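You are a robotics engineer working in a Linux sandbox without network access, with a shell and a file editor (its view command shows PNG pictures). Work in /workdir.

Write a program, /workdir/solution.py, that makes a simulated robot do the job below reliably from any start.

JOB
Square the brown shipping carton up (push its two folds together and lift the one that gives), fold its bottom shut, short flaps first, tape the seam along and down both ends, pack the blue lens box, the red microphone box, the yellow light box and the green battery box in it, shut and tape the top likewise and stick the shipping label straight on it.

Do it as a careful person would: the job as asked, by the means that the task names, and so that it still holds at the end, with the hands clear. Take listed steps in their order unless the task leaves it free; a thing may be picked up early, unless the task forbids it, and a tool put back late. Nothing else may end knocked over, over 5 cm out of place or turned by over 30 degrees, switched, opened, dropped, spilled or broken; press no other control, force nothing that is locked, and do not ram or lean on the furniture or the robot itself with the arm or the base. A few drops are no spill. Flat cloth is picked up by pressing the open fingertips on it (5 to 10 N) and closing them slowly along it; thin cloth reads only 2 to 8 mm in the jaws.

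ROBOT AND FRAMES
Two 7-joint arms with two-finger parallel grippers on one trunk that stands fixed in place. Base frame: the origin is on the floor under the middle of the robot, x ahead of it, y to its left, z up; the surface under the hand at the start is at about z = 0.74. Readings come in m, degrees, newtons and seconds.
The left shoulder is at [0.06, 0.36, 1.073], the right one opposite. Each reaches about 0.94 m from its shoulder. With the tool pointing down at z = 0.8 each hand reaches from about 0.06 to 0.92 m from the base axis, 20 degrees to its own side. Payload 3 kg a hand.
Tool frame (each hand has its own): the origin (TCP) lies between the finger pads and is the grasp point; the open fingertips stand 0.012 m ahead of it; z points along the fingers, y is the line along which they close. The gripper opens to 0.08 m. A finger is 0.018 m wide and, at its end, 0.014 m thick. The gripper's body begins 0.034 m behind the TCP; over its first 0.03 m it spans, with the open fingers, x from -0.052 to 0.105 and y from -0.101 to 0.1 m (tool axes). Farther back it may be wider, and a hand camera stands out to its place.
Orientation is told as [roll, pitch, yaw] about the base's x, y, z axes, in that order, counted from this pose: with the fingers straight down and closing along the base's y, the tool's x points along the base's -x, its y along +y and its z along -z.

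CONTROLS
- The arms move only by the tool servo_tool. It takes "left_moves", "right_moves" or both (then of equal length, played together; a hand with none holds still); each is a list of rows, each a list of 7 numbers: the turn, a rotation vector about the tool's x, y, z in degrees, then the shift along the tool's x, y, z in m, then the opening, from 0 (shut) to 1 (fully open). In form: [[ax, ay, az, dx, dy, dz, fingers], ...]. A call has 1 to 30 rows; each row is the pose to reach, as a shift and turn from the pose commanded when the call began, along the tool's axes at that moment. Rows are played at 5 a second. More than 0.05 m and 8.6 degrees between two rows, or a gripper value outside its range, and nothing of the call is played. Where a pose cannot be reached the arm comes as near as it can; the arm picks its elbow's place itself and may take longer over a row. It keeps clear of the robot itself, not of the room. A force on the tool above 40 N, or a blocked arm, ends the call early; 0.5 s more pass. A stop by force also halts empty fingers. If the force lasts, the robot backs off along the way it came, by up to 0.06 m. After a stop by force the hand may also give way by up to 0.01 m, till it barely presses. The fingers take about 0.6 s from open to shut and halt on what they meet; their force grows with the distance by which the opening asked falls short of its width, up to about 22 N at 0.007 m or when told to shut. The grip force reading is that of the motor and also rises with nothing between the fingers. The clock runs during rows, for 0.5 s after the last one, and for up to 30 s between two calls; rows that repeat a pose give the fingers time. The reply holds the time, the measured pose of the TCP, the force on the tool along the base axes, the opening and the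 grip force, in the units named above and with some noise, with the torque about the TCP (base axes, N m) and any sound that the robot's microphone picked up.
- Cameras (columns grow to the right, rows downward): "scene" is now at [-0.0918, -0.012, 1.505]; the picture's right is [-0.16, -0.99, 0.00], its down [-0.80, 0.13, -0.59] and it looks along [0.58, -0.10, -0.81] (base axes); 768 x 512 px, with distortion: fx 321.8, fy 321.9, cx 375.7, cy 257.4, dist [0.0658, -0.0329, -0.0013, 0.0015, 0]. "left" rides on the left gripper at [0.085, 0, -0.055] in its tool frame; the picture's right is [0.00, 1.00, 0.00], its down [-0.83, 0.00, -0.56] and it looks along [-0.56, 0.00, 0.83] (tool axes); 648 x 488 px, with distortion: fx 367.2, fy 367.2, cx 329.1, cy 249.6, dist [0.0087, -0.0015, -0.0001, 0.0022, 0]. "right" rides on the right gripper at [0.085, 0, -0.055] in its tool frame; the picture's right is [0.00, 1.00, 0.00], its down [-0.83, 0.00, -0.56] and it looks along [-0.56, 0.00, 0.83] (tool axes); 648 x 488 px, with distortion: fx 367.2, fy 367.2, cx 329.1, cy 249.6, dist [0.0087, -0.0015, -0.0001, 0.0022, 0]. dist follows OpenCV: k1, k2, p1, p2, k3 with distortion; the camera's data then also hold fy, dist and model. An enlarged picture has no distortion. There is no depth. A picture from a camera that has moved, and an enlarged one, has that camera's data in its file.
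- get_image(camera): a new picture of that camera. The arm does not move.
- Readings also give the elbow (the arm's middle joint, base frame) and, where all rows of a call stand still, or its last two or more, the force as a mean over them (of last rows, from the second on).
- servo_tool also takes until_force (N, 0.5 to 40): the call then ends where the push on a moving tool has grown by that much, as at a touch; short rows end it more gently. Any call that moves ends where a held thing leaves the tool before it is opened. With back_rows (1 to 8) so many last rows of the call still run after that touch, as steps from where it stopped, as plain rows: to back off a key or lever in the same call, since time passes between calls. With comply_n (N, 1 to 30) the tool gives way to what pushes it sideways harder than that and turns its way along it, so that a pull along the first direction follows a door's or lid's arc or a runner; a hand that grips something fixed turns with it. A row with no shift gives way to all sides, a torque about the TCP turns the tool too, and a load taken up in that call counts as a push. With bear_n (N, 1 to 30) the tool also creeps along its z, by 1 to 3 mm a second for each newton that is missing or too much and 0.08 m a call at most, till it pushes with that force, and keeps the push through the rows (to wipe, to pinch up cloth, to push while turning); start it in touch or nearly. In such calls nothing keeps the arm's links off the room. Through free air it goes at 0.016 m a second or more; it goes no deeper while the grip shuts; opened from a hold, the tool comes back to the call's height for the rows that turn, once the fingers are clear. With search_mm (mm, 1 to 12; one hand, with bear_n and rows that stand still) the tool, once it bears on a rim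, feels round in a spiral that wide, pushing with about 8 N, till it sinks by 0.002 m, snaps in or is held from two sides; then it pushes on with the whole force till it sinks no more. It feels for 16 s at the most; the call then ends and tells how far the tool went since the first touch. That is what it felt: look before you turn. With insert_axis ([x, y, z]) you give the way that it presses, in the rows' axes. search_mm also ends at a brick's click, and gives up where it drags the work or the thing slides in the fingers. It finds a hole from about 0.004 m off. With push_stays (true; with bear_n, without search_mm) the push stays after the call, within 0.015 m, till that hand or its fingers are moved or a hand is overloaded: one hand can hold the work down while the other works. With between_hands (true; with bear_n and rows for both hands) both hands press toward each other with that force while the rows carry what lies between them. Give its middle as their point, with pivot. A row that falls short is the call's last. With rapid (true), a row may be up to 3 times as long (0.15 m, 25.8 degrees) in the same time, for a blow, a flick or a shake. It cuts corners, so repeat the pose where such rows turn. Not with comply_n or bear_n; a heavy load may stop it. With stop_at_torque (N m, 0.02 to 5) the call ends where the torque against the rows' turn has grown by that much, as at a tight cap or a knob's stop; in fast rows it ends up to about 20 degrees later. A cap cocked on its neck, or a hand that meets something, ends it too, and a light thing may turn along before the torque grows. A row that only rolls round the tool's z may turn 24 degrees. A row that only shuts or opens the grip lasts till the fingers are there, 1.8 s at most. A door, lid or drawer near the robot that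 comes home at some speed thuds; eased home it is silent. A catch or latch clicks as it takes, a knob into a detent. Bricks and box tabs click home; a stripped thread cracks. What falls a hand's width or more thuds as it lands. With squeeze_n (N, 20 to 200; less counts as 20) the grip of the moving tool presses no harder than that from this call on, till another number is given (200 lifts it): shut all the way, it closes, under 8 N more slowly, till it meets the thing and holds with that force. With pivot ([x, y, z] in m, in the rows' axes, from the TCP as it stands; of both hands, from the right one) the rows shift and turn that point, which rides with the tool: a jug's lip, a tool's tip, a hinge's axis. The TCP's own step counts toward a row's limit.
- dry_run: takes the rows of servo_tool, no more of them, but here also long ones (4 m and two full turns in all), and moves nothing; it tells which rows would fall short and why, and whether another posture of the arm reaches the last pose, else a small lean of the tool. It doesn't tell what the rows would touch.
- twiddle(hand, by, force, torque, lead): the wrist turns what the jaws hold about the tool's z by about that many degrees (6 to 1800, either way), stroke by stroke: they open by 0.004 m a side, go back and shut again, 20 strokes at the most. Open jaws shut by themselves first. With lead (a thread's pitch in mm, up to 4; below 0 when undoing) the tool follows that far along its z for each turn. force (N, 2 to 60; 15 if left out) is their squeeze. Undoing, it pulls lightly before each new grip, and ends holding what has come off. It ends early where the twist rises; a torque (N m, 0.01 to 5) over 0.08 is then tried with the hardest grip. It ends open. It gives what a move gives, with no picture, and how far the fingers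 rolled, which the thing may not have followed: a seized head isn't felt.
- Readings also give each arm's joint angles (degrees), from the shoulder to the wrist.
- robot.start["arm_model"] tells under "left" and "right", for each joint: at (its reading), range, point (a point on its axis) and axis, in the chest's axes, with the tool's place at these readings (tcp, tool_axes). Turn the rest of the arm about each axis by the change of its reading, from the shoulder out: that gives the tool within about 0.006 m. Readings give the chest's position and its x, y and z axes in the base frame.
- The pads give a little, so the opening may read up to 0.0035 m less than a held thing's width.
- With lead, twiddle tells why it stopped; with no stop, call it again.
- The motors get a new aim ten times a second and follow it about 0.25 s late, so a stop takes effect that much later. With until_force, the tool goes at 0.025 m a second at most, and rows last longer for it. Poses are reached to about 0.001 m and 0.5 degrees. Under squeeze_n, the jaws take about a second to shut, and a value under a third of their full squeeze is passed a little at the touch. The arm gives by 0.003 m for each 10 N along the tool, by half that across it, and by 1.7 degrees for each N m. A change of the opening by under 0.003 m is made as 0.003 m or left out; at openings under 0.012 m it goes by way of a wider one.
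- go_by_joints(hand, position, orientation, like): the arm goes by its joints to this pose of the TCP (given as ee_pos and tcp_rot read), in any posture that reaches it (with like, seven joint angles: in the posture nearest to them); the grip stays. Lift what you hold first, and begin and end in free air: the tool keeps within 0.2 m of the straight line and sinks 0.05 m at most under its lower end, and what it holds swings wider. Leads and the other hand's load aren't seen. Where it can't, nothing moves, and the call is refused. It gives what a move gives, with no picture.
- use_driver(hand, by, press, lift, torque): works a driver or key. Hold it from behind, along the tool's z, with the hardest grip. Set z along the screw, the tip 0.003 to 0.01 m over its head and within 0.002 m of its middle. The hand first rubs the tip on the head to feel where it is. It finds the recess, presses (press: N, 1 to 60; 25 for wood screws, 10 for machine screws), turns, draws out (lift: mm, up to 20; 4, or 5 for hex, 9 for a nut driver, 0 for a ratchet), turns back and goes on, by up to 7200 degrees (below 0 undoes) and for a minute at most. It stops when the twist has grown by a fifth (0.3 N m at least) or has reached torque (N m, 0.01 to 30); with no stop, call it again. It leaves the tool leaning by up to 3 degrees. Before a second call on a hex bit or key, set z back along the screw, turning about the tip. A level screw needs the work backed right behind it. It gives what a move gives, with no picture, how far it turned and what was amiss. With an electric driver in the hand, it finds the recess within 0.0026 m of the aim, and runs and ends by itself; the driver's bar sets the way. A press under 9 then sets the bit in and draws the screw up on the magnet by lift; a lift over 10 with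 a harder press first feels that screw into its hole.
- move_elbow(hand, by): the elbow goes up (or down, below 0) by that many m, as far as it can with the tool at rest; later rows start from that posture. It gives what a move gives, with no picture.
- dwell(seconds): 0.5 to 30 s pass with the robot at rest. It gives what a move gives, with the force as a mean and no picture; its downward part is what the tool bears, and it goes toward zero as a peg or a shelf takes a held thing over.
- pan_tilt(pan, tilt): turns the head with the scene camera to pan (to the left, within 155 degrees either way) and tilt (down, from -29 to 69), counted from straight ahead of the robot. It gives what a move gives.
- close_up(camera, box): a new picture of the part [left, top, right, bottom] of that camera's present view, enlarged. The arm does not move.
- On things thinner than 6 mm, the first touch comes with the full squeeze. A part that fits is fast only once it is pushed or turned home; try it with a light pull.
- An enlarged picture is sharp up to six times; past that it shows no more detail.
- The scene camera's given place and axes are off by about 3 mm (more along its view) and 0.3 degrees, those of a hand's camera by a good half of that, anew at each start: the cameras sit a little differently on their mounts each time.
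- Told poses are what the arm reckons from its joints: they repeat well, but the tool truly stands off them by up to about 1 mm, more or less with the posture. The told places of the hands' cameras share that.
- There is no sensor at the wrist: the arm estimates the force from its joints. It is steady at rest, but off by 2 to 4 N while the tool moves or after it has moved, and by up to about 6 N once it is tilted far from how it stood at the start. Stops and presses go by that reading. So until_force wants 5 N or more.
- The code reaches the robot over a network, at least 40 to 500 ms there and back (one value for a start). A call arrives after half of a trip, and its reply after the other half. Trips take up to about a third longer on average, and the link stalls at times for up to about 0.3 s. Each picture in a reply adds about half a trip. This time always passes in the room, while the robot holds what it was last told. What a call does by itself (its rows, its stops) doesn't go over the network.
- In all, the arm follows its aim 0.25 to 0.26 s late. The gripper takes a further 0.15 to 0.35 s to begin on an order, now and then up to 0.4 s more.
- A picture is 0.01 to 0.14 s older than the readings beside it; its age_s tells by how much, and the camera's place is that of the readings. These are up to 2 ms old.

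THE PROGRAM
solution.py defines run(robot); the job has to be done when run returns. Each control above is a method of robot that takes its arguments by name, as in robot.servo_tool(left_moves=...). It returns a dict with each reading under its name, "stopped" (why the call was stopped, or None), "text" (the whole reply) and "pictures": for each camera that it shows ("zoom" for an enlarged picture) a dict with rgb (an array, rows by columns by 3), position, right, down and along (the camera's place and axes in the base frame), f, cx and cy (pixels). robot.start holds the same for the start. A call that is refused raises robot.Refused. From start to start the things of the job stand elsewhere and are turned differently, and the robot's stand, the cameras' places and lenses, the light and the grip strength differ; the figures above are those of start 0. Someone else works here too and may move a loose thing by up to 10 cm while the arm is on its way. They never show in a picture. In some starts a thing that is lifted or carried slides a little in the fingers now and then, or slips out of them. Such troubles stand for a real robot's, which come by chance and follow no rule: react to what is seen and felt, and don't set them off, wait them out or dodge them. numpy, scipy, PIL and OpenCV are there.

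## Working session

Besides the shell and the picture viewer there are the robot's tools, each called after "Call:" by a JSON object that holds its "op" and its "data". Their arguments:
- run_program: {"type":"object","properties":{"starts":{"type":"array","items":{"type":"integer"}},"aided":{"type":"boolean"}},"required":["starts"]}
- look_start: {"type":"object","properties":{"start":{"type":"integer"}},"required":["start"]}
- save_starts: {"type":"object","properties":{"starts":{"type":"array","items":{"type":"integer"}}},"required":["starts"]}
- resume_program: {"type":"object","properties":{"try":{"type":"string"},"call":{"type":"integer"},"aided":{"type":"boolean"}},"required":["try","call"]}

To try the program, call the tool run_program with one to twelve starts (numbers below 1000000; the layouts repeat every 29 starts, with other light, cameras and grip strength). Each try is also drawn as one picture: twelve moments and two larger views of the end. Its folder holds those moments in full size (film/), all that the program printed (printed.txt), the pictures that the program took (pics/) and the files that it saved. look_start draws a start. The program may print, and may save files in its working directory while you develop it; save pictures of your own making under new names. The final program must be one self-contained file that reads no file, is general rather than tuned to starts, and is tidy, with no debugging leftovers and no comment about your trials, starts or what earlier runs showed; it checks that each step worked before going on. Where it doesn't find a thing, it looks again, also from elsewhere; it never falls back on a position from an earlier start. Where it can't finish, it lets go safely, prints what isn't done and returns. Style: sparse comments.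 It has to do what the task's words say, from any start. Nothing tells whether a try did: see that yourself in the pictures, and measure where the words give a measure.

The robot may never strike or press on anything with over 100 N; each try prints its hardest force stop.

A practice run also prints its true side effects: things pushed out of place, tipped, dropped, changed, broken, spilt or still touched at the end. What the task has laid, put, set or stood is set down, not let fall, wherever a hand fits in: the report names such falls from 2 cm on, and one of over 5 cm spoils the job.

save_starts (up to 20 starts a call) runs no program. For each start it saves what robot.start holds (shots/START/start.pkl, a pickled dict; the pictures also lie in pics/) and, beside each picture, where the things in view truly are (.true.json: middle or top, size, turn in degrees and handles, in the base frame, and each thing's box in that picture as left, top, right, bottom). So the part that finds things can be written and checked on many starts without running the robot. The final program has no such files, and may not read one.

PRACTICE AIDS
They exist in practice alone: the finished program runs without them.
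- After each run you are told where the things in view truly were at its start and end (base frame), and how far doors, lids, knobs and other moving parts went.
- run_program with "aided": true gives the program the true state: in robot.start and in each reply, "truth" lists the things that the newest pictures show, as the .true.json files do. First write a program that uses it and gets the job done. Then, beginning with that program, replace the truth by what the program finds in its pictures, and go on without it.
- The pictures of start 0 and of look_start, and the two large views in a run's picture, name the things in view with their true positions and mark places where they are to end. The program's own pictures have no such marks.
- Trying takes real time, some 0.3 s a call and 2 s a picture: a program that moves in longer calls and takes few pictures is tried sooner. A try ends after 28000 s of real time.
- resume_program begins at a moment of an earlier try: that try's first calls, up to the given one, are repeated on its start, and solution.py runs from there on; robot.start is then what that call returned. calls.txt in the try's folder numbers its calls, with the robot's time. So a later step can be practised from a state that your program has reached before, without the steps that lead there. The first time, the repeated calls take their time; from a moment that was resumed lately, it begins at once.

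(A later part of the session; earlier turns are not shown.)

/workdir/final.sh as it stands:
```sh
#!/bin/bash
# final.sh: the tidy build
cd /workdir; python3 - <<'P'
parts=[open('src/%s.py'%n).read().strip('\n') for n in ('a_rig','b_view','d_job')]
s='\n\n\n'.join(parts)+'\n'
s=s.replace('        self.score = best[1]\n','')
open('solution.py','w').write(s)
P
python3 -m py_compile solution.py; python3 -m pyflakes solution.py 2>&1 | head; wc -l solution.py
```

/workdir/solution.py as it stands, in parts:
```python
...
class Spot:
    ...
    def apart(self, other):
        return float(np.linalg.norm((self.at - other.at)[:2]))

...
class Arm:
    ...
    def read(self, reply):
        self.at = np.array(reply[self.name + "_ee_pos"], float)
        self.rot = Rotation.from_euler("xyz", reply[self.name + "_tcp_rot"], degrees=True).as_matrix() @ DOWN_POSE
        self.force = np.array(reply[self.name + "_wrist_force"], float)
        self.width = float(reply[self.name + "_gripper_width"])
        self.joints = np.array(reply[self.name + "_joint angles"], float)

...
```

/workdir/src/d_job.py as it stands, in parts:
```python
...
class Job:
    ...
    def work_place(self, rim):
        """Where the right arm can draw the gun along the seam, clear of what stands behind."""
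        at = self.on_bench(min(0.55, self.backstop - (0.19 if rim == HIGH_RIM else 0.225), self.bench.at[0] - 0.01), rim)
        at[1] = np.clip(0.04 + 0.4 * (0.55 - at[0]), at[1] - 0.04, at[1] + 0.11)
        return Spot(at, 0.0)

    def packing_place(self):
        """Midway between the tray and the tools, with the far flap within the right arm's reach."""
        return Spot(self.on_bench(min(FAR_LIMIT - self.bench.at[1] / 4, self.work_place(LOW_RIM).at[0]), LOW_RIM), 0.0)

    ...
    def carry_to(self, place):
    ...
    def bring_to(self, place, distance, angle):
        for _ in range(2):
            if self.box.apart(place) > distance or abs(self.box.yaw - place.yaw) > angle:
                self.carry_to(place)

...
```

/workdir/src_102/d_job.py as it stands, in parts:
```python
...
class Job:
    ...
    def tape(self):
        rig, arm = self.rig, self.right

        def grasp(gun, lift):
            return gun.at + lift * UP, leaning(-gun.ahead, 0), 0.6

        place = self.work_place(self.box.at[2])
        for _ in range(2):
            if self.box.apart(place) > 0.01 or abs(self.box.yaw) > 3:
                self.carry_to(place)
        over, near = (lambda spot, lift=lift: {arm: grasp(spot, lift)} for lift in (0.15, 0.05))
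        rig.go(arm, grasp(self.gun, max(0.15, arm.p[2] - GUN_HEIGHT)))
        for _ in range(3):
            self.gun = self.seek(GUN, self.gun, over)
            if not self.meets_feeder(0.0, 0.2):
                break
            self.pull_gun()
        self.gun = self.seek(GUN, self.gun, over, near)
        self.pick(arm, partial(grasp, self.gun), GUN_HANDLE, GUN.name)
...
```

```bash
cd /workdir; cat src/d_job.py
```

```text
def diagonal(angle):
    """The distance between the two folds of the carton when it is opened by this angle."""
    return math.sqrt(LENGTH ** 2 + WIDTH ** 2 + 2 * LENGTH * WIDTH * cos(angle)) + CARD * sin(angle / 2)


def on_flap(box, out, long, angle, reach, lean, inside=False):
    """Open fingertips side by side on a flap that is folded inward by angle, reach from its crease."""
    crease = box.at + out * ((WIDTH if long else LENGTH) + CARD) / 2 - (0 if long else CARD) * UP
    along, face = UP * cos(angle) - out * sin(angle), out * cos(angle) + UP * sin(angle)
    R = leaning(out, lean)
    return crease + reach * along + (-TIP if inside else TIP) * face - 0.005 * R[:, 2], R, 1.0


def pressing(point, R, opening=1.0):
    return point - TIP * R[:, 2], R, opening


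def gun_pose(box, back, height, handle, slid=0.0, aside=0.0):
    """The hand that holds the gun's roller back from the carton's middle, above its top, the handle raised so far."""
    travel = -box.ahead
    along, across = travel * cos(handle) + UP * sin(handle), UP * cos(handle) - travel * sin(handle)
    roller = box.at + back * travel - aside * box.left + (height + 0.003) * UP
    return roller + along * (GUN_ROLLER[0] + slid) - across * GUN_ROLLER[1], axes(np.cross(along, across), across)


def pinching(spot):
    """The hand that holds the label by its near end, the jaws sloping down ahead."""
    R = leaning(-spot.ahead, 42, -spot.left)
    return turn(R[:, 1] * np.sign(R[2, 1]), -45) @ R


def watching(spot):
    """The hand that looks at the label, ready to pinch it."""
    return spot.at - 0.085 * spot.ahead + 0.06 * spot.left + 0.11 * UP, pinching(spot), 0.5


class Job:
    def __init__(self, robot):
        self.rig = Rig(robot)
        self.arms = self.left, self.right = self.rig.arms
        self.box = self.gun_place = None

    # Looking

    def above(self, spot, z, lean=20, span=0.19):
        """Both hands over a spot, their cameras looking in from either side."""
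        return {a: (level(spot.at, z) + a.side * span * spot.left, leaning(a.side * spot.left, lean), 1.0) for a in self.arms}

    def rise(self):
        self.rig.both({a: (level(a.p, max(a.p[2], 1.1)),) for a in self.arms}, speed=0.15, may_stop=True)

    def stand_back(self, span=0.4):
        self.rise()
        self.rig.both(self.above(Spot(vec(0.45, 0, 0), 0), 1.15, 10, span), hold=1, slack=0.05)

    def seek(self, model, spot, *stations, twist=0.0):
        """Come near a thing through these stations, looking from each; follow it if it has been moved."""
        for attempt in range(4):
            for station in stations:
                guess, poses = spot, station(spot)
                if station is stations[0]:
                    self.rig.ready(poses, twist=twist)
                else:
                    self.rig.both(poses, hold=1)
                views = [self.rig.picture(arm.name) for arm in poses]
                spot = model.find(views, guess)
                if spot is None or spot.apart(guess) > 0.03 or abs(spot.yaw - guess.yaw) > 15:
                    break
            else:
                if model is CARTON:
                    self.views = views
                return spot
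            if spot is None:
                self.stand_back(0.4 + 0.04 * attempt)
                spot = model.find([self.rig.head_view(guess.at, 0.35)], guess, 0.4) or guess
        raise Failed("the %s was not found" % model.name)

    def look(self, box):
        self.box = self.seek(CARTON, box, lambda spot: self.above(spot, spot.at[2] + 0.19))
        return self.box

    def find_label(self, guess):
        self.label = self.seek(LABEL, guess, lambda spot: {self.right: self.above(spot, 1.02, 0, 0.04)[self.right]})

    def park(self, arm):
        self.rig.go(arm, self.above(self.box, self.box.at[2] + 0.22, span=0.32)[arm], slack=0.03)

    def survey(self):
        def bench(label):
            return Spot(level(label.at, TABLE) + 0.41 * label.left, label.yaw)

        def find(model, guess, radius):
            spot = model.find([view], guess, radius)
            check(spot, "the %s was not found" % model.name)
            return spot

        for attempt, (aside, span) in enumerate(((0.0, 0.4), (-0.2, 0.5), (0.2, 0.5))):
            self.stand_back(span)
            view = self.rig.head_view(vec(0.55, aside, TABLE), 0.42 + abs(aside))
            try:
                flat = self.flat = find(FLAT, Sheared(vec(0.55, 0, TABLE), 0, 2), 0.5)
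                gun = self.gun = find(GUN, Spot(level(flat.at, GUN_HEIGHT) - vec(0, 0.3, 0), 0), 0.3)
                tray = level(flat.at, TRAY_FLOOR) + vec(0, 0.33, 0)
                self.goods = {item.name: find(item_model(item), Lying(tray, 0, item.size), 0.3) for item in ITEMS}
                break
            except Failed:
                if attempt == 2:
                    raise
        self.rig.calibrate()
        guess = Spot(level(gun.at + 0.0885 * gun.ahead - 0.106 * gun.left, LABEL_HEIGHT), gun.yaw)
        self.find_label(guess)
        self.bench = bench(self.label)
        self.backstop = self.bench.at[0] + backstop(view, bench(guess) if guess.apart(self.label) < 0.03 else self.bench)

    def on_bench(self, x, z):
        return level(self.bench.at + self.bench.ahead * (x - self.bench.at[0]) / self.bench.ahead[0], z)

    def work_place(self, rim):
        """Where the right arm can draw the gun along the seam, clear of what stands behind."""
        at = self.on_bench(min(0.55, self.backstop - (0.19 if rim == HIGH_RIM else 0.225), self.bench.at[0] - 0.01), rim)
        at[1] = np.clip(0.04 + 0.4 * (0.55 - at[0]), at[1] - 0.04, at[1] + 0.11)
        return Spot(at, 0.0)

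    def packing_place(self):
        """Midway between the tray and the tools, with the far flap within the right arm's reach."""
        return Spot(self.on_bench(min(FAR_LIMIT - self.bench.at[1] / 4, self.work_place(LOW_RIM).at[0]), LOW_RIM), 0.0)

    # Squaring up

    def slide_flat(self, flat, goal):
        def press(spot, heights):
            return {a: (level(spot.at, z) + a.side * 0.115 * spot.left, leaning(a.side * spot.left, a.side * 6), 1.0) for a, z in zip(self.arms, heights)}

        heights = TABLE + 0.0215, TABLE + 0.0255
        self.rig.both(raised(press(flat, heights), 0.03))
        self.rig.bear(press(flat, heights), 9)
        heights = [a.p[2] for a in self.arms]
        self.rig.both(*[press(flat.toward(goal, k / 3), heights) for k in (1, 2, 3)], speed=0.08, spin=15, hold=1)
        self.rig.both(raised(press(goal, heights), 0.03), speed=0.1)

    def by_folds(self, spot, angle, push, heights, tilts, roll=0):
        """The fingertips in the carton's two folds."""
        span = math.sqrt(diagonal(angle) ** 2 - (heights[0] - heights[1]) ** 2)
        folds = [level(spot.at, TABLE + h) + a.side * span / 2 * spot.left for a, h in zip(self.arms, heights)]
        poses = {}
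        for arm, fold, other, tilt in zip(self.arms, folds, folds[::-1], tilts):
            R = turn(spot.left, roll) @ leaning(arm.side * spot.left, tilt)
            poses[arm] = (fold + push * unit(other - fold) - R @ vec(-0.009, 0, TIP), R, 0.6)
        return poses

    def squeeze(self, spot):
        return (self.left.force - self.right.force) @ spot.left / 2

    def holds_carton(self):
        view, ahead = self.rig.picture(self.left.name), np.outer(np.linspace(0.02, 0.05, 8), self.left.rot[:, 2])
        return view.patch(view.tint("card"), self.left.at + ahead).mean() > 0.5

    @contextmanager
    def carrying(self):
        """Should the work with both hands fail, lower the carton till it rests and part the hands."""
        try:
            yield
        except Failed:
            if self.holds_carton():
                self.rig.both({a: (a.p - np.clip(a.p[2] - 0.76, 0, 0.14) * UP,) for a in self.arms}, speed=0.025, until_force=TOUCH, may_stop=True)
            apart = unit(level(self.left.p - self.right.p, 0))
            self.rig.both({a: (a.p + 0.02 * a.side * apart,) for a in self.arms}, speed=0.04, may_stop=True)
            raise

    def lay_out(self):
        """Press the carton flat and slide it to where there is room for the fingers at both folds."""
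        back = np.clip(self.bench.at[0] - 0.38, 0.125, 0.15)
        goal = Spot(self.bench.at - back * self.bench.ahead + 0.005 * self.bench.left, self.bench.yaw)
        for sprung in (3, 4, 5, 6):
            flat = self.flat = self.seek(FLAT, self.flat, lambda spot: self.above(replace(spot, at=spot.at + 0.03 * spot.ahead), 0.98, 10))
            if abs((flat.at - goal.at) @ goal.left) < 0.008 and flat.apart(goal) < 0.02 and abs(flat.yaw - goal.yaw) < 4 and flat.shear < sprung:
                return flat
            self.slide_flat(flat, goal)
            self.flat = replace(flat, at=goal.at, yaw=goal.yaw)
        raise Failed("the flat carton would not slide into place")

    def square_up(self):
        if self.box is None:
            flat = self.lay_out()
            with self.carrying():
                self.open_up(flat)
                self.stand_up(flat)
            self.look(self.box)
        check(abs(self.box.shear) < 12, "the carton does not stand square")

    def open_up(self, flat):
        """Push the folds together and lift the left one; each fingertip's edge settles in the notch between two walls."""
        def held(angle, push, left=0.003, right=0.0085, tilts=(4, -8)):
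            return self.by_folds(flat, angle, push, (left, right), tilts)

        rig = self.rig
        rig.both(raised(held(0, -0.008), 0.03), slack=0.03)
        rig.both(held(0, -0.008), speed=0.06, hold=1)
        free, push = self.squeeze(flat), 0.0085
        for _ in range(3):
            rig.both(held(0, push), speed=0.012, hold=1)
            missing = 25 - (self.squeeze(flat) - free)
            if abs(missing) < 2.5:
                break
            push += np.clip(0.0004 * missing, -0.003, 0.003)
        check(missing < 12, "the fingers missed the carton's folds")
        rig.both(held(0, push, 0.023), speed=0.01)
        rig.both(held(10, 0.010, 0.041), held(15, 0.007, 0.061), held(20, 0.005, 0.09, 0.03, (4, 0)), speed=0.025, spin=8)
        rig.both(held(32, 0.003, 0.13, 0.12, (10, 10)), speed=0.025, spin=8, hold=1)
        check(self.squeeze(flat) - free < 15, "the carton did not open")

    def stand_up(self, flat):
        """Turn the opened carton bottom up in the air, fold it past square so that it springs back square, set it down."""
        def held(spot, angle, height=0.2, tilt=85, roll=90, push=0.003):
            return self.by_folds(spot, angle, push, (height, height), (tilt, tilt), roll)

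        rig = self.rig
        x = min(0.56, self.bench.at[0] - 0.03, self.backstop - 0.18)
        middle = Spot(self.on_bench(min(x, self.bench.at[0] - 0.07), TABLE), flat.yaw)
        place = Spot(self.on_bench(x, TABLE), -27.0)
        rig.both(held(flat.toward(middle, 0.5), 40, 0.17, 20, 0), held(middle, 45, tilt=45, roll=0), speed=0.05, spin=12)
        rig.both(*[held(middle, 45, tilt=tilt, roll=0) for tilt in (65, 85)], speed=0.05, spin=20)
        rig.both(*[held(middle, 50, roll=roll) for roll in (30, 60, 90)], speed=0.05, spin=30)
        check(self.holds_carton(), "the carton has slipped from the hands")
        rig.both(*[held(middle.toward(place, max(0, angle - 80) / 56), angle, 0.2 - 0.04 * (angle - 50) / 86, push=0.002)
                   for angle in range(66, 137, 14)], speed=0.05, spin=20, hold=2)
        rig.both(held(place, 128, 0.15), held(place, 118, 0.133), speed=0.04, hold=1)
        rig.both(*[held(place, angle, 0.133, push=0.002) for angle in (100, 85, 68)], speed=0.05, hold=1)
        self.box = Box(level(place.at, HIGH_RIM), place.yaw + 54)
        rig.both(held(place, 60, 0.2), held(place, 55, 0.24), slack=0.03)

    # Folding

    def fold_short_flaps(self):
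        """Crease them far past flat, so that they stay down."""
        rig, box = self.rig, self.box
        ends = {self.left: box.ahead, self.right: -box.ahead}

        def short(angle, reach, lean):
            poses = {}
            for arm, out in ends.items():
                R = leaning(out, lean * (1.3 if arm is self.left else 0.5), arm.side * box.left)
                along, face = UP * cos(angle) - out * sin(angle), out * cos(angle) + UP * sin(angle)
                finger = R @ vec(0, -0.047 * np.sign(R[:, 1] @ out), 0.005)
                poses[arm] = (box.at + out * LENGTH / 2 + reach * along + TIP * face - finger, R, 1.0)
            return poses

        def creased(gap):
            return {a: (box.at + out * (LENGTH / 2 + 0.04 - gap) - 0.022 * UP, leaning(out, 0, a.side * box.left), 1.0)
                    for a, out in ends.items()}

        rig.both(raised(short(-15, 0.06, 0), 0.1), short(-15, 0.06, 0))
        way = [short(*a) for a in ((10, 0.06, 0), (30, 0.06, 10), (45, 0.058, 20), (60, 0.052, 28), (75, 0.045, 28), (90, 0.04, 28),
                                   (105, 0.039, 28), (120, 0.038, 28), (140, 0.035, 20), (155, 0.032, 8))]
        rig.both(*way, creased(0.012), speed=0.05, spin=25)
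        rig.both(creased(0.001), speed=0.02, hold=2)
        rig.both(*way[:3:-1], speed=0.08)
        rig.both(raised(way[4], 0.1), raised(short(0, 0.06, 0), 0.1))
        check(min(self.look(replace(box, flaps=(0, 0, 93, 93))).flaps[2:]) > 25, "a short flap is still up")

    def fold_long_flaps(self):
        rig, box = self.rig, self.box
        rig.both(raised(self.long_flaps(box, -20, 0.06, 15), 0.05), self.long_flaps(box, -20, 0.06, 15))
        rig.both(*[self.long_flaps(box, angle, 0.055, 20 + angle / 5) for angle in (0, 15, 30, 45, 60, 75, 88)], speed=0.05, hold=2)
        self.leave_flaps(box)

    def long_flaps(self, box, angle, reach, lean, inside=False):
        return {a: on_flap(box, a.side * box.left, True, angle, reach, lean, inside) for a in self.arms}

    def leave_flaps(self, box):
        self.rig.both(self.long_flaps(box, 60, 0.06, 35), self.long_flaps(box, 25, 0.07, 30), speed=0.12)
        flaps = self.look(replace(box, flaps=(43, 43, 90, 90))).flaps
        check(min(flaps[:2]) > 25 and min(flaps[2:]) > 45, "the flaps are not folded in")

    def spread_flaps(self):
        if min(self.box.flaps[:2]) > -15:
            self.bring_to(self.packing_place(), 0.025, 8)
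        rig, box = self.rig, self.box
        inside = [self.long_flaps(box, angle, 0.06, 20, True) for angle in (8, -10, -30, -50, -70, -85)]
        rig.both(raised(inside[0], 0.08))
        rig.both(inside[0], speed=0.1)
        rig.both(*inside[1:], speed=0.06, hold=1)
        rig.both(inside[3], self.long_flaps(box, -20, 0.075, 20, True), raised(self.long_flaps(box, -20, 0.075, 20, True), 0.05), speed=0.15)
        check(max(self.look(replace(box, flaps=(-41, -41, 0, 0))).flaps[:2]) < -20, "the long flaps are in the way")

    def fold_top(self):
        box = self.look(self.box)
        if max(box.flaps[:2]) < -20:
            self.fold_top_short_flaps()
            self.fold_top_long_flap(self.right)
< truncated lines 291-384 >
... rig, opening = self.rig, grasp(0.0)[2]
        rig.go(arm, grasp(0.0), speed=0.025, hold=1, until_force=TOUCH)
        rig.grip(arm, 0.0)
        if abs(arm.width - width) > 0.005:
            rig.grip(arm, 0.08 * opening)
            raise Failed("the grip on the %s missed" % name)

    def put_back(self, arm, grasp, height):
        rig = self.rig
        rig.go(arm, grasp(height)[:2], grasp(0.04)[:2], speed=0.15, spin=30, slack=0.03)
        rig.go(arm, grasp(0.0)[:2], speed=0.02, hold=1, until_force=TOUCH, may_stop=True)
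        rig.grip(arm, 0.08 * grasp(0.0)[2])
        rig.go(arm, grasp(0.2), slack=0.03)

    def meets_feeder(self, back, width):
        """Whether something this wide, coming down so far back on the gun's handle, meets the label or its feeder."""
        points = grid(self.gun, vec(-0.02, 0.02) - back, np.linspace(-width / 2, width / 2, 21)) - self.label.at
        return ((np.abs(points @ self.label.ahead - 0.015) < 0.075) & (np.abs(points @ self.label.left) < 0.06)).any()

    def pull_gun(self):
        """Slide the gun away from the feeder by the top of its handle, the hand's body passing over the label."""
        rig, arm, gun, label = self.rig, self.right, self.gun, self.label
        back = next((back for back in (0.0, 0.03, 0.06) if not self.meets_feeder(back, 0.09)), 0.09)

        def grasp(spot, lift):
            return spot.at - back * spot.ahead + (0.016 + lift) * UP, leaning(-spot.ahead, 0), 0.5

        rig.go(arm, grasp(gun, 0.045), speed=0.1, slack=0.02)
        self.pick(arm, partial(grasp, gun), GUN_HANDLE, GUN.name)
        self.gun = Spot(level(label.at - 0.093 * label.ahead + 0.11 * label.left, GUN_HEIGHT), label.yaw)
        rig.go(arm, *[grasp(gun.toward(self.gun, k / 3), 0.0)[:2] for k in (1, 2, 3)], speed=0.04, spin=15, hold=2, may_stop=True)
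        rig.grip(arm, 0.04)
        rig.go(arm, (arm.p + 0.1 * UP,))

    def tape(self):
        rig, arm = self.rig, self.right

        def grasp(gun, lift):
            return gun.at + lift * UP, leaning(-gun.ahead, 0), 0.6

        self.bring_to(self.work_place(self.box.at[2]), 0.01, 3)
        over, near = (lambda spot, lift=lift: {arm: grasp(spot, lift)} for lift in (0.15, 0.05))
        rig.go(arm, grasp(self.gun, max(0.15, arm.p[2] - GUN_HEIGHT)))
        for _ in range(3):
            self.gun = self.seek(GUN, self.gun, over)
            if not self.meets_feeder(0.0, 0.2):
                break
            self.pull_gun()
        self.gun = self.seek(GUN, self.gun, over, near)
        self.pick(arm, partial(grasp, self.gun), GUN_HANDLE, GUN.name)
        self.gun_place = self.gun_place or self.gun  # It goes back here, even if it slips out and lands elsewhere.
        self.handle = handle_widths(rig.picture(arm.name))
        height = 0.05
        try:
            rig.go(arm, grasp(self.gun, height)[:1], speed=0.05)
            self.gun_droop()
            height = 0.33
            rig.go(arm, grasp(self.gun, 0.3)[:1], speed=0.06)
            self.gun = self.gun_place
            self.draw_tape()
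        finally:
            if arm.width > GUN_HANDLE / 2:
                self.put_back(arm, partial(grasp, self.gun), height)
        self.gun_place = None
        self.inspect_tape()

    def gun_droop(self):
        """How far the roller has sunk away from the hand, as the handle's rear came nearer to the camera."""
        rear, front = handle_widths(self.rig.picture(self.right.name)) / self.handle - 1
        check(-0.07 < min(rear, front) and max(rear, front) < 0.14, "the tape gun has slid in the fingers")
        return 0.13 * max(0.0, rear)

    def inspect_tape(self):
        rig, box = self.rig, self.look(replace(self.box, flaps=(90, 90, 90, 90)))
        check(min(box.flaps[:2]) > 58, "the tape does not hold the flaps")
        for arm, end in zip(self.arms, (1, -1)):
            home = arm.p, arm.R
            rig.go(arm, (box.at + end * LENGTH / 2 * box.ahead + 0.11 * UP, leaning(end * box.ahead, 0)), hold=1, slack=0.03)
            view = rig.picture(arm.name)
            rig.go(arm, home, slack=0.03)
            check(min(tape_cover(view, box, end)) > 0.75, "the tape is incomplete")

    def draw_tape(self):
        rig, box, left, right = self.rig, self.box, self.left, self.right
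        try:
            self.stroke()
        except Failed:
            for arm in (right, left):
                rig.go(arm, (arm.p + 0.12 * UP,), speed=0.05, may_stop=True)
            raise
        finally:
            rig.go(left, self.above(box, box.at[2] + 0.19)[left])
            rig.go(right, gun_pose(box, 0, 0.09, 90))

    def stroke(self):
        """Roll up the far end, along the seam and down the near end and cut, while the left hand holds the carton."""
        rig, box, left, right = self.rig, self.box, self.left, self.right
        top, end, slid = box.at + 0.002 * UP, LENGTH / 2, 0.0

        def roll(*points, **options):
            rig.go(right, *[gun_pose(box, *point, slid, droop) for point in points], hold=1, **options)
            check(abs(right.width - GUN_HANDLE) < 0.005, "the tape gun is loose in the hand")

        across = pressing(top - 0.06 * box.ahead, leaning(-box.ahead, 20), 0.85)
        beside = pressing(top + 0.062 * box.left, leaning(box.left, 35))
        p, R = gun_pose(box, -end - 0.027, 0.1, 97)
        rig.move({right: [(p - 0.12 * box.left, R), (p,)],
                  left: [(across[0] + 0.16 * UP + 0.1 * box.left + 0.04 * box.ahead,) + across[1:], ()]}, speed=0.15, spin=30)
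        rig.go(left, (across[0] + 0.13 * UP,), (across[0] + 0.07 * UP,))
        rig.bear({left: across}, 16)
        droop = self.gun_droop()
        roll((-end - 0.025, -0.04, 102), speed=0.08)
        # The handle gives in the jaws, so the roller bears on this wall only while it is pushed in and a little down.
        for back, height in ((-end - 0.003, -0.045), (-end - 0.001, -0.032), (-end + 0.001, -0.012)):
            rig.heard.clear()
            for more in (0.0, 0.004, 0.008):
                roll((back + more - 0.006, height + 0.007, 102), (back + more, height + more / 4, 102), speed=0.025)
                if rig.hears("rip"):
                    break
        roll((-end - 0.002, 0.012, 102), (-end + 0.008, 0.017, 94), speed=0.025, spin=15)
        landing = gun_pose(box, -end + 0.008, 0.007, 94, aside=droop)
        rig.bear({right: landing}, 8)
        slid = (right.p - landing[0])[2]
        roll((-0.04, 0.007, 88), speed=0.04, spin=15)
        rig.go(left, (across[0] + 0.065 * UP,), (beside[0] + 0.075 * UP + 0.06 * box.left - 0.05 * box.ahead,),
               (beside[0] + 0.04 * UP + 0.02 * box.left,) + beside[1:])
        rig.bear({left: beside}, 16)
        roll((0.05, 0.007, 62), (end - 0.005, 0.007, 36), speed=0.05, spin=15)
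        # The roller keeps wide of the edge, where it would wedge.
        roll((end + 0.002, 0.008, 34), (end + 0.014, 0.006, 24), (end + 0.019, -0.009, 14), speed=0.03, spin=20)
        roll((end + 0.009, -0.011, 14), (end + 0.0065, -0.043, 14), (end + 0.008, -0.043, 30), speed=0.025, spin=20)
        rig.heard.clear()
        for handle, push in ((48, 0.003), (55, 0.006), (61, 0.009), (61, 0.014)):
            roll((end - push + 0.0255 * sin(handle) - 0.0113 * cos(handle), -0.043, handle), speed=0.03, spin=15)
            if rig.hears("snap"):
                break
        roll((end + 0.03, -0.042, handle), (end + 0.025, 0.06, 65), speed=0.08)
        rig.go(left, (left.p + 0.05 * UP,))

    # Packing

    def pack(self, item):
        rig, arm = self.rig, self.left

        def grasp(spot, lift):
            camera = spot.left if item.by_ends else spot.ahead if far else -spot.ahead
            return spot.at + (spot.size[2] + lift) * UP, leaning(-camera, item.lean, camera), min(1.0, (item.grip(spot) + 0.016) / 0.08)

        if is_packed(self.views, self.box, item):
            return
        spot = self.goods[item.name]
        far = spot.at[0] > 0.69
        self.park(self.right)
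        rig.go(arm, grasp(spot, 0.2), slack=0.05)
        spot = self.goods[item.name] = self.seek(item_model(item), spot, *[lambda at, lift=lift: {arm: grasp(at, lift)} for lift in (0.12, 0.045)], twist=30)
        self.pick(arm, partial(grasp, spot), item.grip(spot), item.name)
        try:
            rig.go(arm, grasp(spot, 0.03)[:1], speed=0.05)
            rig.go(arm, grasp(spot, 0.2)[:1], speed=0.15, slack=0.03)
            self.put_in(item, spot)
        except Failed:
            self.rise()
            if arm.g == 0 and arm.width > item.grip(spot) / 2:
                self.put_back(arm, partial(grasp, spot), 0.2)
            raise
        check(is_packed([rig.picture(arm.name)], self.box, item), "the %s is not in the carton" % item.name)

    def put_in(self, item, spot):
        rig, arm, box = self.rig, self.left, self.box
        ahead, left, height = item.place
        upright = leaning(-box.left, item.lean, box.left)
        over = box.at + left * box.left
        goal = level(over + ahead * box.ahead, TABLE + height + spot.size[2])
        if not item.tip:
            over = over + ahead * box.ahead
        rig.ready({arm: (over + 0.14 * UP, upright)}, twist=35)
        rig.go(arm, (over + 0.02 * UP,), speed=0.08)
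        rig.go(arm, (goal, turn(box.left, item.tip) @ upright), speed=0.025, spin=15, hold=2, until_force=TOUCH, may_stop=True)
        check(arm.width > item.grip(spot) / 2 and arm.p[2] < goal[2] + 0.025, "the %s does not go in" % item.name)
        rig.grip(arm, item.grip(spot) + 0.012)
        rig.go(arm, (arm.p + 0.02 * UP,), (over + 0.02 * UP, upright), (over + 0.14 * UP,), speed=0.08, spin=25)

    # Labelling

    def take_label(self):
        rig, arm = self.rig, self.right
        rig.go(arm, (self.box.at + 0.19 * UP - 0.06 * self.box.left, pinching(self.box), 0.5), (watching(self.label)[0] + 0.03 * UP,))
        try:
            label = self.label = self.seek(LABEL, self.label, lambda spot: {arm: watching(spot)})
        except Failed:
            self.find_label(self.label)
            raise
        bend = label.at + (LABEL_END - LABEL_SIZE[0] / 2) * label.ahead

        def lifting(angle, opening, below=0.0):
            """The lower pad under the label's free end, which is bent up by angle."""
            end = bend + LABEL_END * (UP * sin(angle) - label.ahead * cos(angle))
            along, across = label.ahead * cos(48) - UP * sin(48), label.ahead * sin(48) + UP * cos(48)
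            return end + 0.005 * along + (opening / 2 - below) * across, pinching(label), opening / 0.08

        p, R, g = lifting(0, 0.04, 0.004)
        rig.go(arm, (p - 0.035 * label.ahead + 0.05 * UP, R, g), (p - 0.035 * label.ahead,))
        rig.go(arm, (p,), speed=0.05, hold=1)
        rig.go(arm, *[lifting(*a) for a in ((0, 0.04), (16, 0.04), (32, 0.04), (40, 0.03), (45, 0.02), (48, 0.012), (50, 0.0))], speed=0.01, hold=4)
        rig.go(arm, (arm.p + 0.012 * label.ahead + 0.035 * UP,), (arm.p + 0.025 * label.ahead + 0.135 * UP,), speed=0.05, hold=2, slack=0.03)

    def lay_label(self):
        rig, arm, box = self.rig, self.right, self.box
        place = Spot(box.at + 0.002 * UP - 0.04 * box.left - 0.03 * box.ahead, box.yaw)
        far = place.at + (LABEL_SIZE[0] / 2 - 0.004) * box.ahead

        def lay(back, height):
            return far - back * box.ahead + height * UP, pinching(box)

        def is_laid(views):
            label = LABEL.find(views, place, 0.0)
            if label is None or label.apart(place) > 0.04:
                return False
            self.label = label
            return True

        if is_laid(self.views):
            return
        self.park(self.left)
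        self.take_label()
        for lowest in (0.024, 0.023, 0.023, 0.022):
            rig.go(arm, (*lay(0.067, 0.15), 0.0), lay(0.067, 0.12), speed=0.12, hold=4, slack=0.03)
            rig.go(arm, lay(0.067, 0.085), lay(0.082, 0.055), lay(0.088, 0.038), speed=0.03)
            rig.go(arm, lay(0.093, lowest), speed=0.012, hold=5, may_stop=True)
            rig.grip(arm, 0.012)
            rig.go(arm, lay(0.125, 0.03), lay(0.15, 0.05), speed=0.025, slack=0.03)
            rig.go(arm, lay(0.15, 0.11), watching(place), hold=1, slack=0.08)
            if is_laid([rig.picture(arm.name)]):
                return
        raise Failed("the label is not on the carton")

    def press_label(self):
        rig, arm, middle = self.rig, self.right, self.label.at
        R = leaning(-self.label.left, 0)
        self.park(self.left)
        rig.go(arm, (middle + 0.1 * UP, R, 1.0))
        for opening in (1.0, 0.52, 0.0):
            rig.go(arm, pressing(middle + 0.008 * UP, R, opening), speed=0.08, hold=3)
            rig.go(arm, pressing(middle - 0.003 * UP, R, opening), (None,), pressing(middle + 0.008 * UP, R, opening), speed=0.012, may_stop=True)
        rig.go(arm, (middle + 0.12 * UP,))
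        box = self.look(self.box)
        label = LABEL.find(self.views, self.label, 0.0)
        check(label and abs(wrapped(label.yaw - box.yaw, 90)) < 8, "the label is not straight on the carton")

    def steps(self):
        return (("finding the things", self.survey), ("squaring the carton up", self.square_up),
                ("folding the bottom's short flaps", self.fold_short_flaps), ("folding the bottom's long flaps", self.fold_long_flaps),
                ("taping the bottom", self.tape), ("turning the carton over", self.turn_over), ("opening the top", self.spread_flaps),
                *[("packing the " + item.name, partial(self.pack, item)) for item in ITEMS],
                ("folding the top shut", self.fold_top), ("taping the top", self.tape),
                ("laying the label on", self.lay_label), ("pressing the label down", self.press_label))

    def let_go(self):
        """Set down what a hand still holds, and lift both hands clear."""
        for arm in self.arms:
            if arm.g == 0 and arm.width > 0.01:
                self.rig.go(arm, (level(arm.p, TABLE),), speed=0.025, until_force=TOUCH, may_stop=True)
                self.rig.grip(arm, arm.width + 0.012)
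        self.rise()
        self.rig.both({a: (None, None, 1.0) for a in self.arms}, hold=2)

    def attempt(self, step, tries=6):
        """Do a step, and again after a fresh look if it fails; returns the last trouble or None."""
        for again in range(tries):
            try:
                if again and self.box:
                    self.look(self.box)
                return step()
            except (Failed, self.rig.robot.Refused) as why:
                trouble = why
                with suppress(Failed):
                    self.let_go()
        return trouble


def run(robot):
    job = Job(robot)
    steps = job.steps()
    for i, (_, step) in enumerate(steps):
        trouble = job.attempt(step)
        if trouble:
            print("Stopped: %s. Not done: %s." % (trouble, ", ".join(name for name, _ in steps[i:])))
            return
    print("The carton is packed, taped and labelled.")
```

Call:
{"op": "resume_program", "data": {"try": "103_start415328", "call": 146, "aided": true}}

```text
start 415328: the program ran to its end; ended at 329 s after 36 calls; force stops 0; side effects: none; picture: runs/105_start415328/film.png
truly, at the start (base frame, m): brown shipping carton middle [0.465, 0.145, 0.742], turned -90.0 degrees; blue lens box middle [0.558, 0.437, 0.766], turned -86.0 degrees; brown shipping carton inside top [0.42, 0.145, 0.823], turned -90.0 degrees; red microphone box middle [0.532, 0.349, 0.76], turned -2.0 degrees; yellow light box middle [0.425, 0.439, 0.759], turned 3.0 degrees; green battery box middle [0.408, 0.349, 0.758], turned -5.0 degrees; shipping label middle [0.55, -0.347, 0.825], turned -90.0 degrees; carton leaflet middle [0.79, 0.05, 0.873], turned -90.0 degrees; shallow goods tray middle [0.48, 0.395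, 0.747], turned -90.0 degrees; brown shipping carton back top flap middle [0.556, -0.015, 0.751], turned to 0.0 degrees (shut 90.0, open 0.0); brown shipping carton front top flap middle [0.556, 0.145, 0.742], turned to 0.0 degrees (shut 90.0, open 0.0); brown shipping carton left top flap middle [0.552, 0.175, 0.748], turned to 0.0 degrees (shut 90.0, open 0.0); brown shipping carton back wall middle [0.465, -0.015, 0.751], turned to 178.0 degrees (shut 90.0, open 0.0); brown shipping carton left wall middle [0.465, 0.175, 0.748], turned to 2.0 degrees (shut 90.0, open 0.0); red tape gun middle [0.49, -0.223, 0.779], turned 0.0 degrees; brown shipping carton left bottom flap middle [0.378, 0.175, 0.748], turned to 0.0 degrees (shut 90.0, open 0.0)
truly, at the end (base frame, m): brown shipping carton middle [0.546, 0.145, 0.792], turned 2.0 degrees; blue lens box middle [0.558, 0.437, 0.766], turned -86.0 degrees; red microphone box middle [0.532, 0.349, 0.76], turned -2.0 degrees; yellow light box middle [0.425, 0.439, 0.759], turned 3.0 degrees; green battery box middle [0.408, 0.349, 0.758], turned -5.0 degrees; shipping label middle [0.55, -0.347, 0.825], turned -90.0 degrees; brown shipping carton back top flap middle [0.555, 0.01, 0.873], turned to 43.3 degrees (shut 90.0, open 0.0); brown shipping carton front top flap middle [0.547, 0.118, 0.873], turned to 42.7 degrees (shut 90.0, open 0.0); brown shipping carton back wall middle [0.556, -0.018, 0.792], turned to 91.3 degrees (shut 90.0, open 0.0); brown shipping carton right top flap middle [0.623, 0.066, 0.841], turned to 87.8 degrees (shut 90.0, open 0.0); red tape gun middle [0.491, -0.223, 0.779], turned 0.0 degrees; brown shipping carton left top flap middle [0.48, 0.062, 0.841], turned to 87.8 degrees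 (shut 90.0, open 0.0); brown shipping carton right wall middle [0.663, 0.068, 0.792], turned to 88.7 degrees (shut 90.0, open 0.0); brown shipping carton left wall middle [0.44, 0.059, 0.792], turned to 88.7 degrees (shut 90.0, open 0.0); brown shipping carton front bottom flap middle [0.548, 0.105, 0.742], turned to 90.2 degrees (shut 90.0, open 0.0); shallow goods tray middle [0.48, 0.395, 0.747], turned -90.0 degrees
truly, parts that move: brown shipping carton back top flap turns from 90 (shut) to 0 (open) degrees: 0 at the start, -83.7 to 87.5 on the way, 43.3 at the end; brown shipping carton front top flap turns from 90 (shut) to 0 (open) degrees: 0 at the start, -83 to 86.8 on the way, 42.7 at the end; brown shipping carton left top flap turns from 90 (shut) to 0 (open) degrees: 0 at the start, 0 to 112.1 on the way, 87.8 at the end; brown shipping carton back wall turns from 90 (shut) to 0 (open) degrees: 178 at the start, 91.3 to 178 on the way, 91.3 at the end; brown shipping carton left wall turns from 90 (shut) to 0 (open) degrees: 2 at the start, 2 to 88.7 on the way, 88.7 at the end; brown shipping carton left bottom flap turns from 90 (shut) to 0 (open) degrees: 0 at the start, 0 to 90 on the way, 90 at the end; brown shipping carton right top flap turns from 90 (shut) to 0 (open) degrees: -0.1 at the start, -0.1 to 114.9 on the way, 87.8 at the end; brown shipping carton right wall turns from 90 (shut) to 0 (open) degrees: 87.6 at the start, 87.6 to 88.7 on the way, 88.7 at the end
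Box(at=array([0.5622, 0.0662, 0.843 ]), yaw=np.float64(1.4267730717784133), shear=np.float64(1.7396324212925751), flaps=(-18, -18, 0.0, 0.0)) Spot(at=array([0.475, 0.063, 0.843]), yaw=0.0)
None Box(at=array([0.5631, 0.0675, 0.843 ]), yaw=np.float64(2.2319182493187384), shear=np.float64(1.8906841256810127), flaps=(-41, -41, 0, 0))
None Box(at=array([0.5504, 0.0652, 0.843 ]), yaw=np.float64(2.587630627730178), shear=np.float64(0.8429643600545481), flaps=(43, 43, 90, 90))
```

```bash
cd /workdir; sed -n 284,384p src/d_job.py; grep -n "flaps" src/b_view.py
```

```text
        check(max(self.look(replace(box, flaps=(-41, -41, 0, 0))).flaps[:2]) < -20, "the long flaps are in the way")

    def fold_top(self):
        box = self.look(self.box)
        if max(box.flaps[:2]) < -20:
            self.fold_top_short_flaps()
            self.fold_top_long_flap(self.right)
            self.rig.go(self.left, (self.left.p + 0.09 * UP + 0.02 * box.left,), speed=0.12)
        else:
            check(box.flaps[1] > 25 and min(box.flaps[2:]) > 45, "the long flaps are in the way")
        if box.flaps[0] < 25:
            self.fold_top_long_flap(self.left)
        self.rig.both(*[self.long_flaps(box, angle, 0.055, 40) for angle in (72, 89)], speed=0.06, hold=2)
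        self.leave_flaps(box)

    def fold_top_short_flaps(self):
        """The goods leave no room to crease them, so the left hand ends holding both down."""
        rig, box, left, right = self.rig, self.box, self.left, self.right
        nearer = np.clip(330 * (box.at[0] + box.at[1] / 4 - FAR_LIMIT), 0, 25)  # Both wrists lean back for reach.

        def short(angle, reach):
            return {left: on_flap(box, -box.ahead, False, angle * 1.035, reach, max(0, angle / 14) + nearer),
                    right: on_flap(box, box.ahead, False, angle, reach, 20 + angle / 10 - nearer)}

        halfway = self.above(Spot(box.at, box.yaw + 45), box.at[2] + 0.19, 5, 0.16)
        rig.ready(halfway, twist=15)
        rig.ready({right: raised(short(-10, 0.06), 0.08)[right]}, twist=30)
        rig.ready({left: raised(short(-10, 0.06), 0.08)[left]})
        rig.both(short(-10, 0.06), speed=0.1)
        way = [short(*a) for a in ((10, 0.055), (30, 0.055), (50, 0.055), (70, 0.052), (90, 0.045), (103, 0.04), (112, 0.036))]
        rig.both(*way, speed=0.06, hold=1)
        rig.both(way[4], way[3], short(45, 0.06), raised(short(30, 0.06), 0.08), speed=0.15)
        hold = pressing(box.at + 0.04 * box.left - 0.006 * UP, leaning(box.left, 8))
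        rig.both(halfway, {left: (hold[0] + 0.1 * UP, hold[1]), right: self.above(box, box.at[2] + 0.16, 30)[right]})
        rig.go(left, hold, speed=0.05, hold=2)

    def fold_top_long_flap(self, arm):
        rig, box, out = self.rig, self.box, arm.side * self.box.left
        p, R, g = on_flap(box, out, True, -55, 0.062, 50)
        rig.go(arm, (p + 0.03 * out + 0.09 * UP, R, g), (p + 0.03 * out + 0.02 * UP,), (p,), speed=0.15)
        rig.go(arm, *[on_flap(box, out, True, angle, 0.058, 45) for angle in (-35, -15, 0, 20, 40, 55)], speed=0.06, hold=1)

    # Carrying

    def clasp(self, spot, z, push, tilt, roll=0):
        """The open fingertips of both hands on the long walls."""
        poses = {}
        for arm in self.arms:
            out, Q = arm.side * spot.left, turn(spot.left, roll)
            R, flat = Q @ leaning(out, tilt), Q @ leaning(out, 90)
            edge = vec(0.009 if tilt > 90 else -0.009, 0, 0)
            wall = level(spot.at, z) + out * (WIDTH / 2 + CARD - push)
            poses[arm] = (wall + flat @ edge - R @ (edge + vec(0, 0, TIP)), R, 1.0)
        return poses

    def take_by_walls(self, box, z, tilt):
        self.rig.ready(raised(self.clasp(box, z, -0.04, tilt), 0.13))
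        self.rig.both(self.clasp(box, z, -0.03, tilt), self.clasp(box, z, -0.01, tilt), speed=0.12)
        free = self.squeeze(box)
        self.rig.both(self.clasp(box, z, 0.005, tilt), speed=0.02, hold=2)
        check(self.squeeze(box) - free > 4, "the hands missed the carton")

    def carry_to(self, place):
        rig, box, tilt = self.rig, self.box, 28
        z, lift = box.at[2] - 0.042, 0.015 if box.at[2] == HIGH_RIM else 0.001
        self.take_by_walls(box, z, tilt)
        with self.carrying():
            rig.both(*[self.clasp(box.toward(place, k / 4), z + lift, 0.005, tilt) for k in range(5)], speed=0.07, spin=15)
        rig.both(self.clasp(place, z, 0.005, tilt), speed=0.012, hold=1, may_stop=True)
        rig.both(self.clasp(place, z, -0.01, tilt), speed=0.04)
        rig.both(self.clasp(place, z + 0.03, -0.03, tilt), self.clasp(place, z + 0.15, -0.05, tilt))
        self.look(replace(box, at=place.at, yaw=place.yaw))

    def bring_to(self, place, distance, angle):
        for _ in range(2):
            if self.box.apart(place) > distance or abs(self.box.yaw - place.yaw) > angle:
                self.carry_to(place)

    def turn_over(self):
        rig, box, place = self.rig, self.box, self.packing_place()
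        if box.at[2] == HIGH_RIM:
            self.take_by_walls(box, HIGH_RIM - 0.054, 50)
            z = TABLE + 0.057
            with self.carrying():
                rig.both(self.clasp(box, 0.94, 0.005, 50), speed=0.08)
                rig.both(*[self.clasp(box, 0.94, 0.005, tilt) for tilt in (60, 70, 80, 90)], spin=25)
                rig.both(*[self.clasp(box, 0.94, 0.005, 90, roll) for roll in range(30, 181, 30)], spin=30)
                self.box = Box(place.at, place.yaw)
                rig.both(self.clasp(box, 0.94, 0.005, 100, 180), self.clasp(place, 0.94, 0.005, 115, 180), speed=0.08, spin=25)
                rig.both(self.clasp(place, z + 0.012, 0.005, 115, 180), speed=0.08, hold=1)
            rig.both(self.clasp(place, z + 0.001, 0.005, 115, 180), speed=0.01, hold=2, may_stop=True)
            rig.both(self.clasp(place, z, -0.01, 115, 180), self.clasp(place, z + 0.05, -0.04, 115, 180), speed=0.08)
            rig.both(self.clasp(place, 1.02, -0.1, 115, 180), {a: (None, leaning(a.side * place.left, 40, -place.ahead)) for a in self.arms})
            self.look(self.box)
        check(max(self.box.flaps) < 20, "the carton does not stand open")

    # Taping

    def pick(self, arm, grasp, width, name):
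        """Close on a thing that is this wide; grasp gives the hand's pose at a height over it."""
        rig, opening = self.rig, grasp(0.0)[2]
146:    for (out, along, span, width, drop), angles in zip(sides, (box.flaps[:2], box.flaps[2:])):
154:def with_flaps(views, box):
158:        options = [replace(box, flaps=(*box.flaps[:i], angle, *box.flaps[i + 1:])) for angle in (box.flaps[i], *range(-60, 91, 6))]
160:                 - 200 * (option.flaps[i] != box.flaps[i]) for option in options]
235:        return super().fit(views, with_flaps(views, super().fit(views, guess)[0]))
```

```bash
cd /workdir; python3 - <<'P'
p='src/d_job.py'; s=open(p).read()
s=s.replace("""        if min(self.box.flaps[:2]) > -15:
            self.bring_to(self.packing_place(), 0.025, 8)
""","")
s=s.replace("""    def bring_to(self, place, distance, angle):
        for _ in range(2):
            if self.box.apart(place) > distance or abs(self.box.yaw - place.yaw) > angle:
                self.carry_to(place)

""","")
s=s.replace("""        self.bring_to(self.work_place(self.box.at[2]), 0.01, 3)
""","""        place = self.work_place(self.box.at[2])
        for _ in range(2):
            if self.box.apart(place) > 0.01 or abs(self.box.yaw) > 3:
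                self.carry_to(place)
""")
open(p,'w').write(s)
P
./final.sh; cp solution.py final_106.py; cp -r src src_106; diff final_102.py solution.py
python3 -c "
import random
random.seed(106)
print([29*random.randrange(100,34000)+l for l in (24,25,26,27,28,13,19,1,3,6,8,11)])"
```

```text
python3.13: No module named pyflakes
1297 solution.py
27a28
> FAR_LIMIT = 0.535  # of the carton's middle, for folding its far top flap
751a753,756
>     def packing_place(self):
>         """Midway between the tray and the tools, with the far flap within the right arm's reach."""
>         return Spot(self.on_bench(min(FAR_LIMIT - self.bench.at[1] / 4, self.work_place(LOW_RIM).at[0]), LOW_RIM), 0.0)
> 
923a929
>         nearer = np.clip(330 * (box.at[0] + box.at[1] / 4 - FAR_LIMIT), 0, 25)  # Both wrists lean back for reach.
926,927c932,933
<             return {left: on_flap(box, -box.ahead, False, angle * 1.035, reach, max(0, angle / 14)),
<                     right: on_flap(box, box.ahead, False, angle, reach, 20 + angle / 10)}
---
>             return {left: on_flap(box, -box.ahead, False, angle * 1.035, reach, max(0, angle / 14) + nearer),
>                     right: on_flap(box, box.ahead, False, angle, reach, 20 + angle / 10 - nearer)}
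979,980c985
<         rig, box = self.rig, self.box
<         place = Spot(self.on_bench(min(0.535 - self.bench.at[1] / 4, self.work_place(LOW_RIM).at[0]), LOW_RIM), 0.0)
---
>         rig, box, place = self.rig, self.box, self.packing_place()
[913727, 34767, 907755, 110633, 495551, 124278, 359648, 941950, 694553, 832973, 859829, 540513]
```

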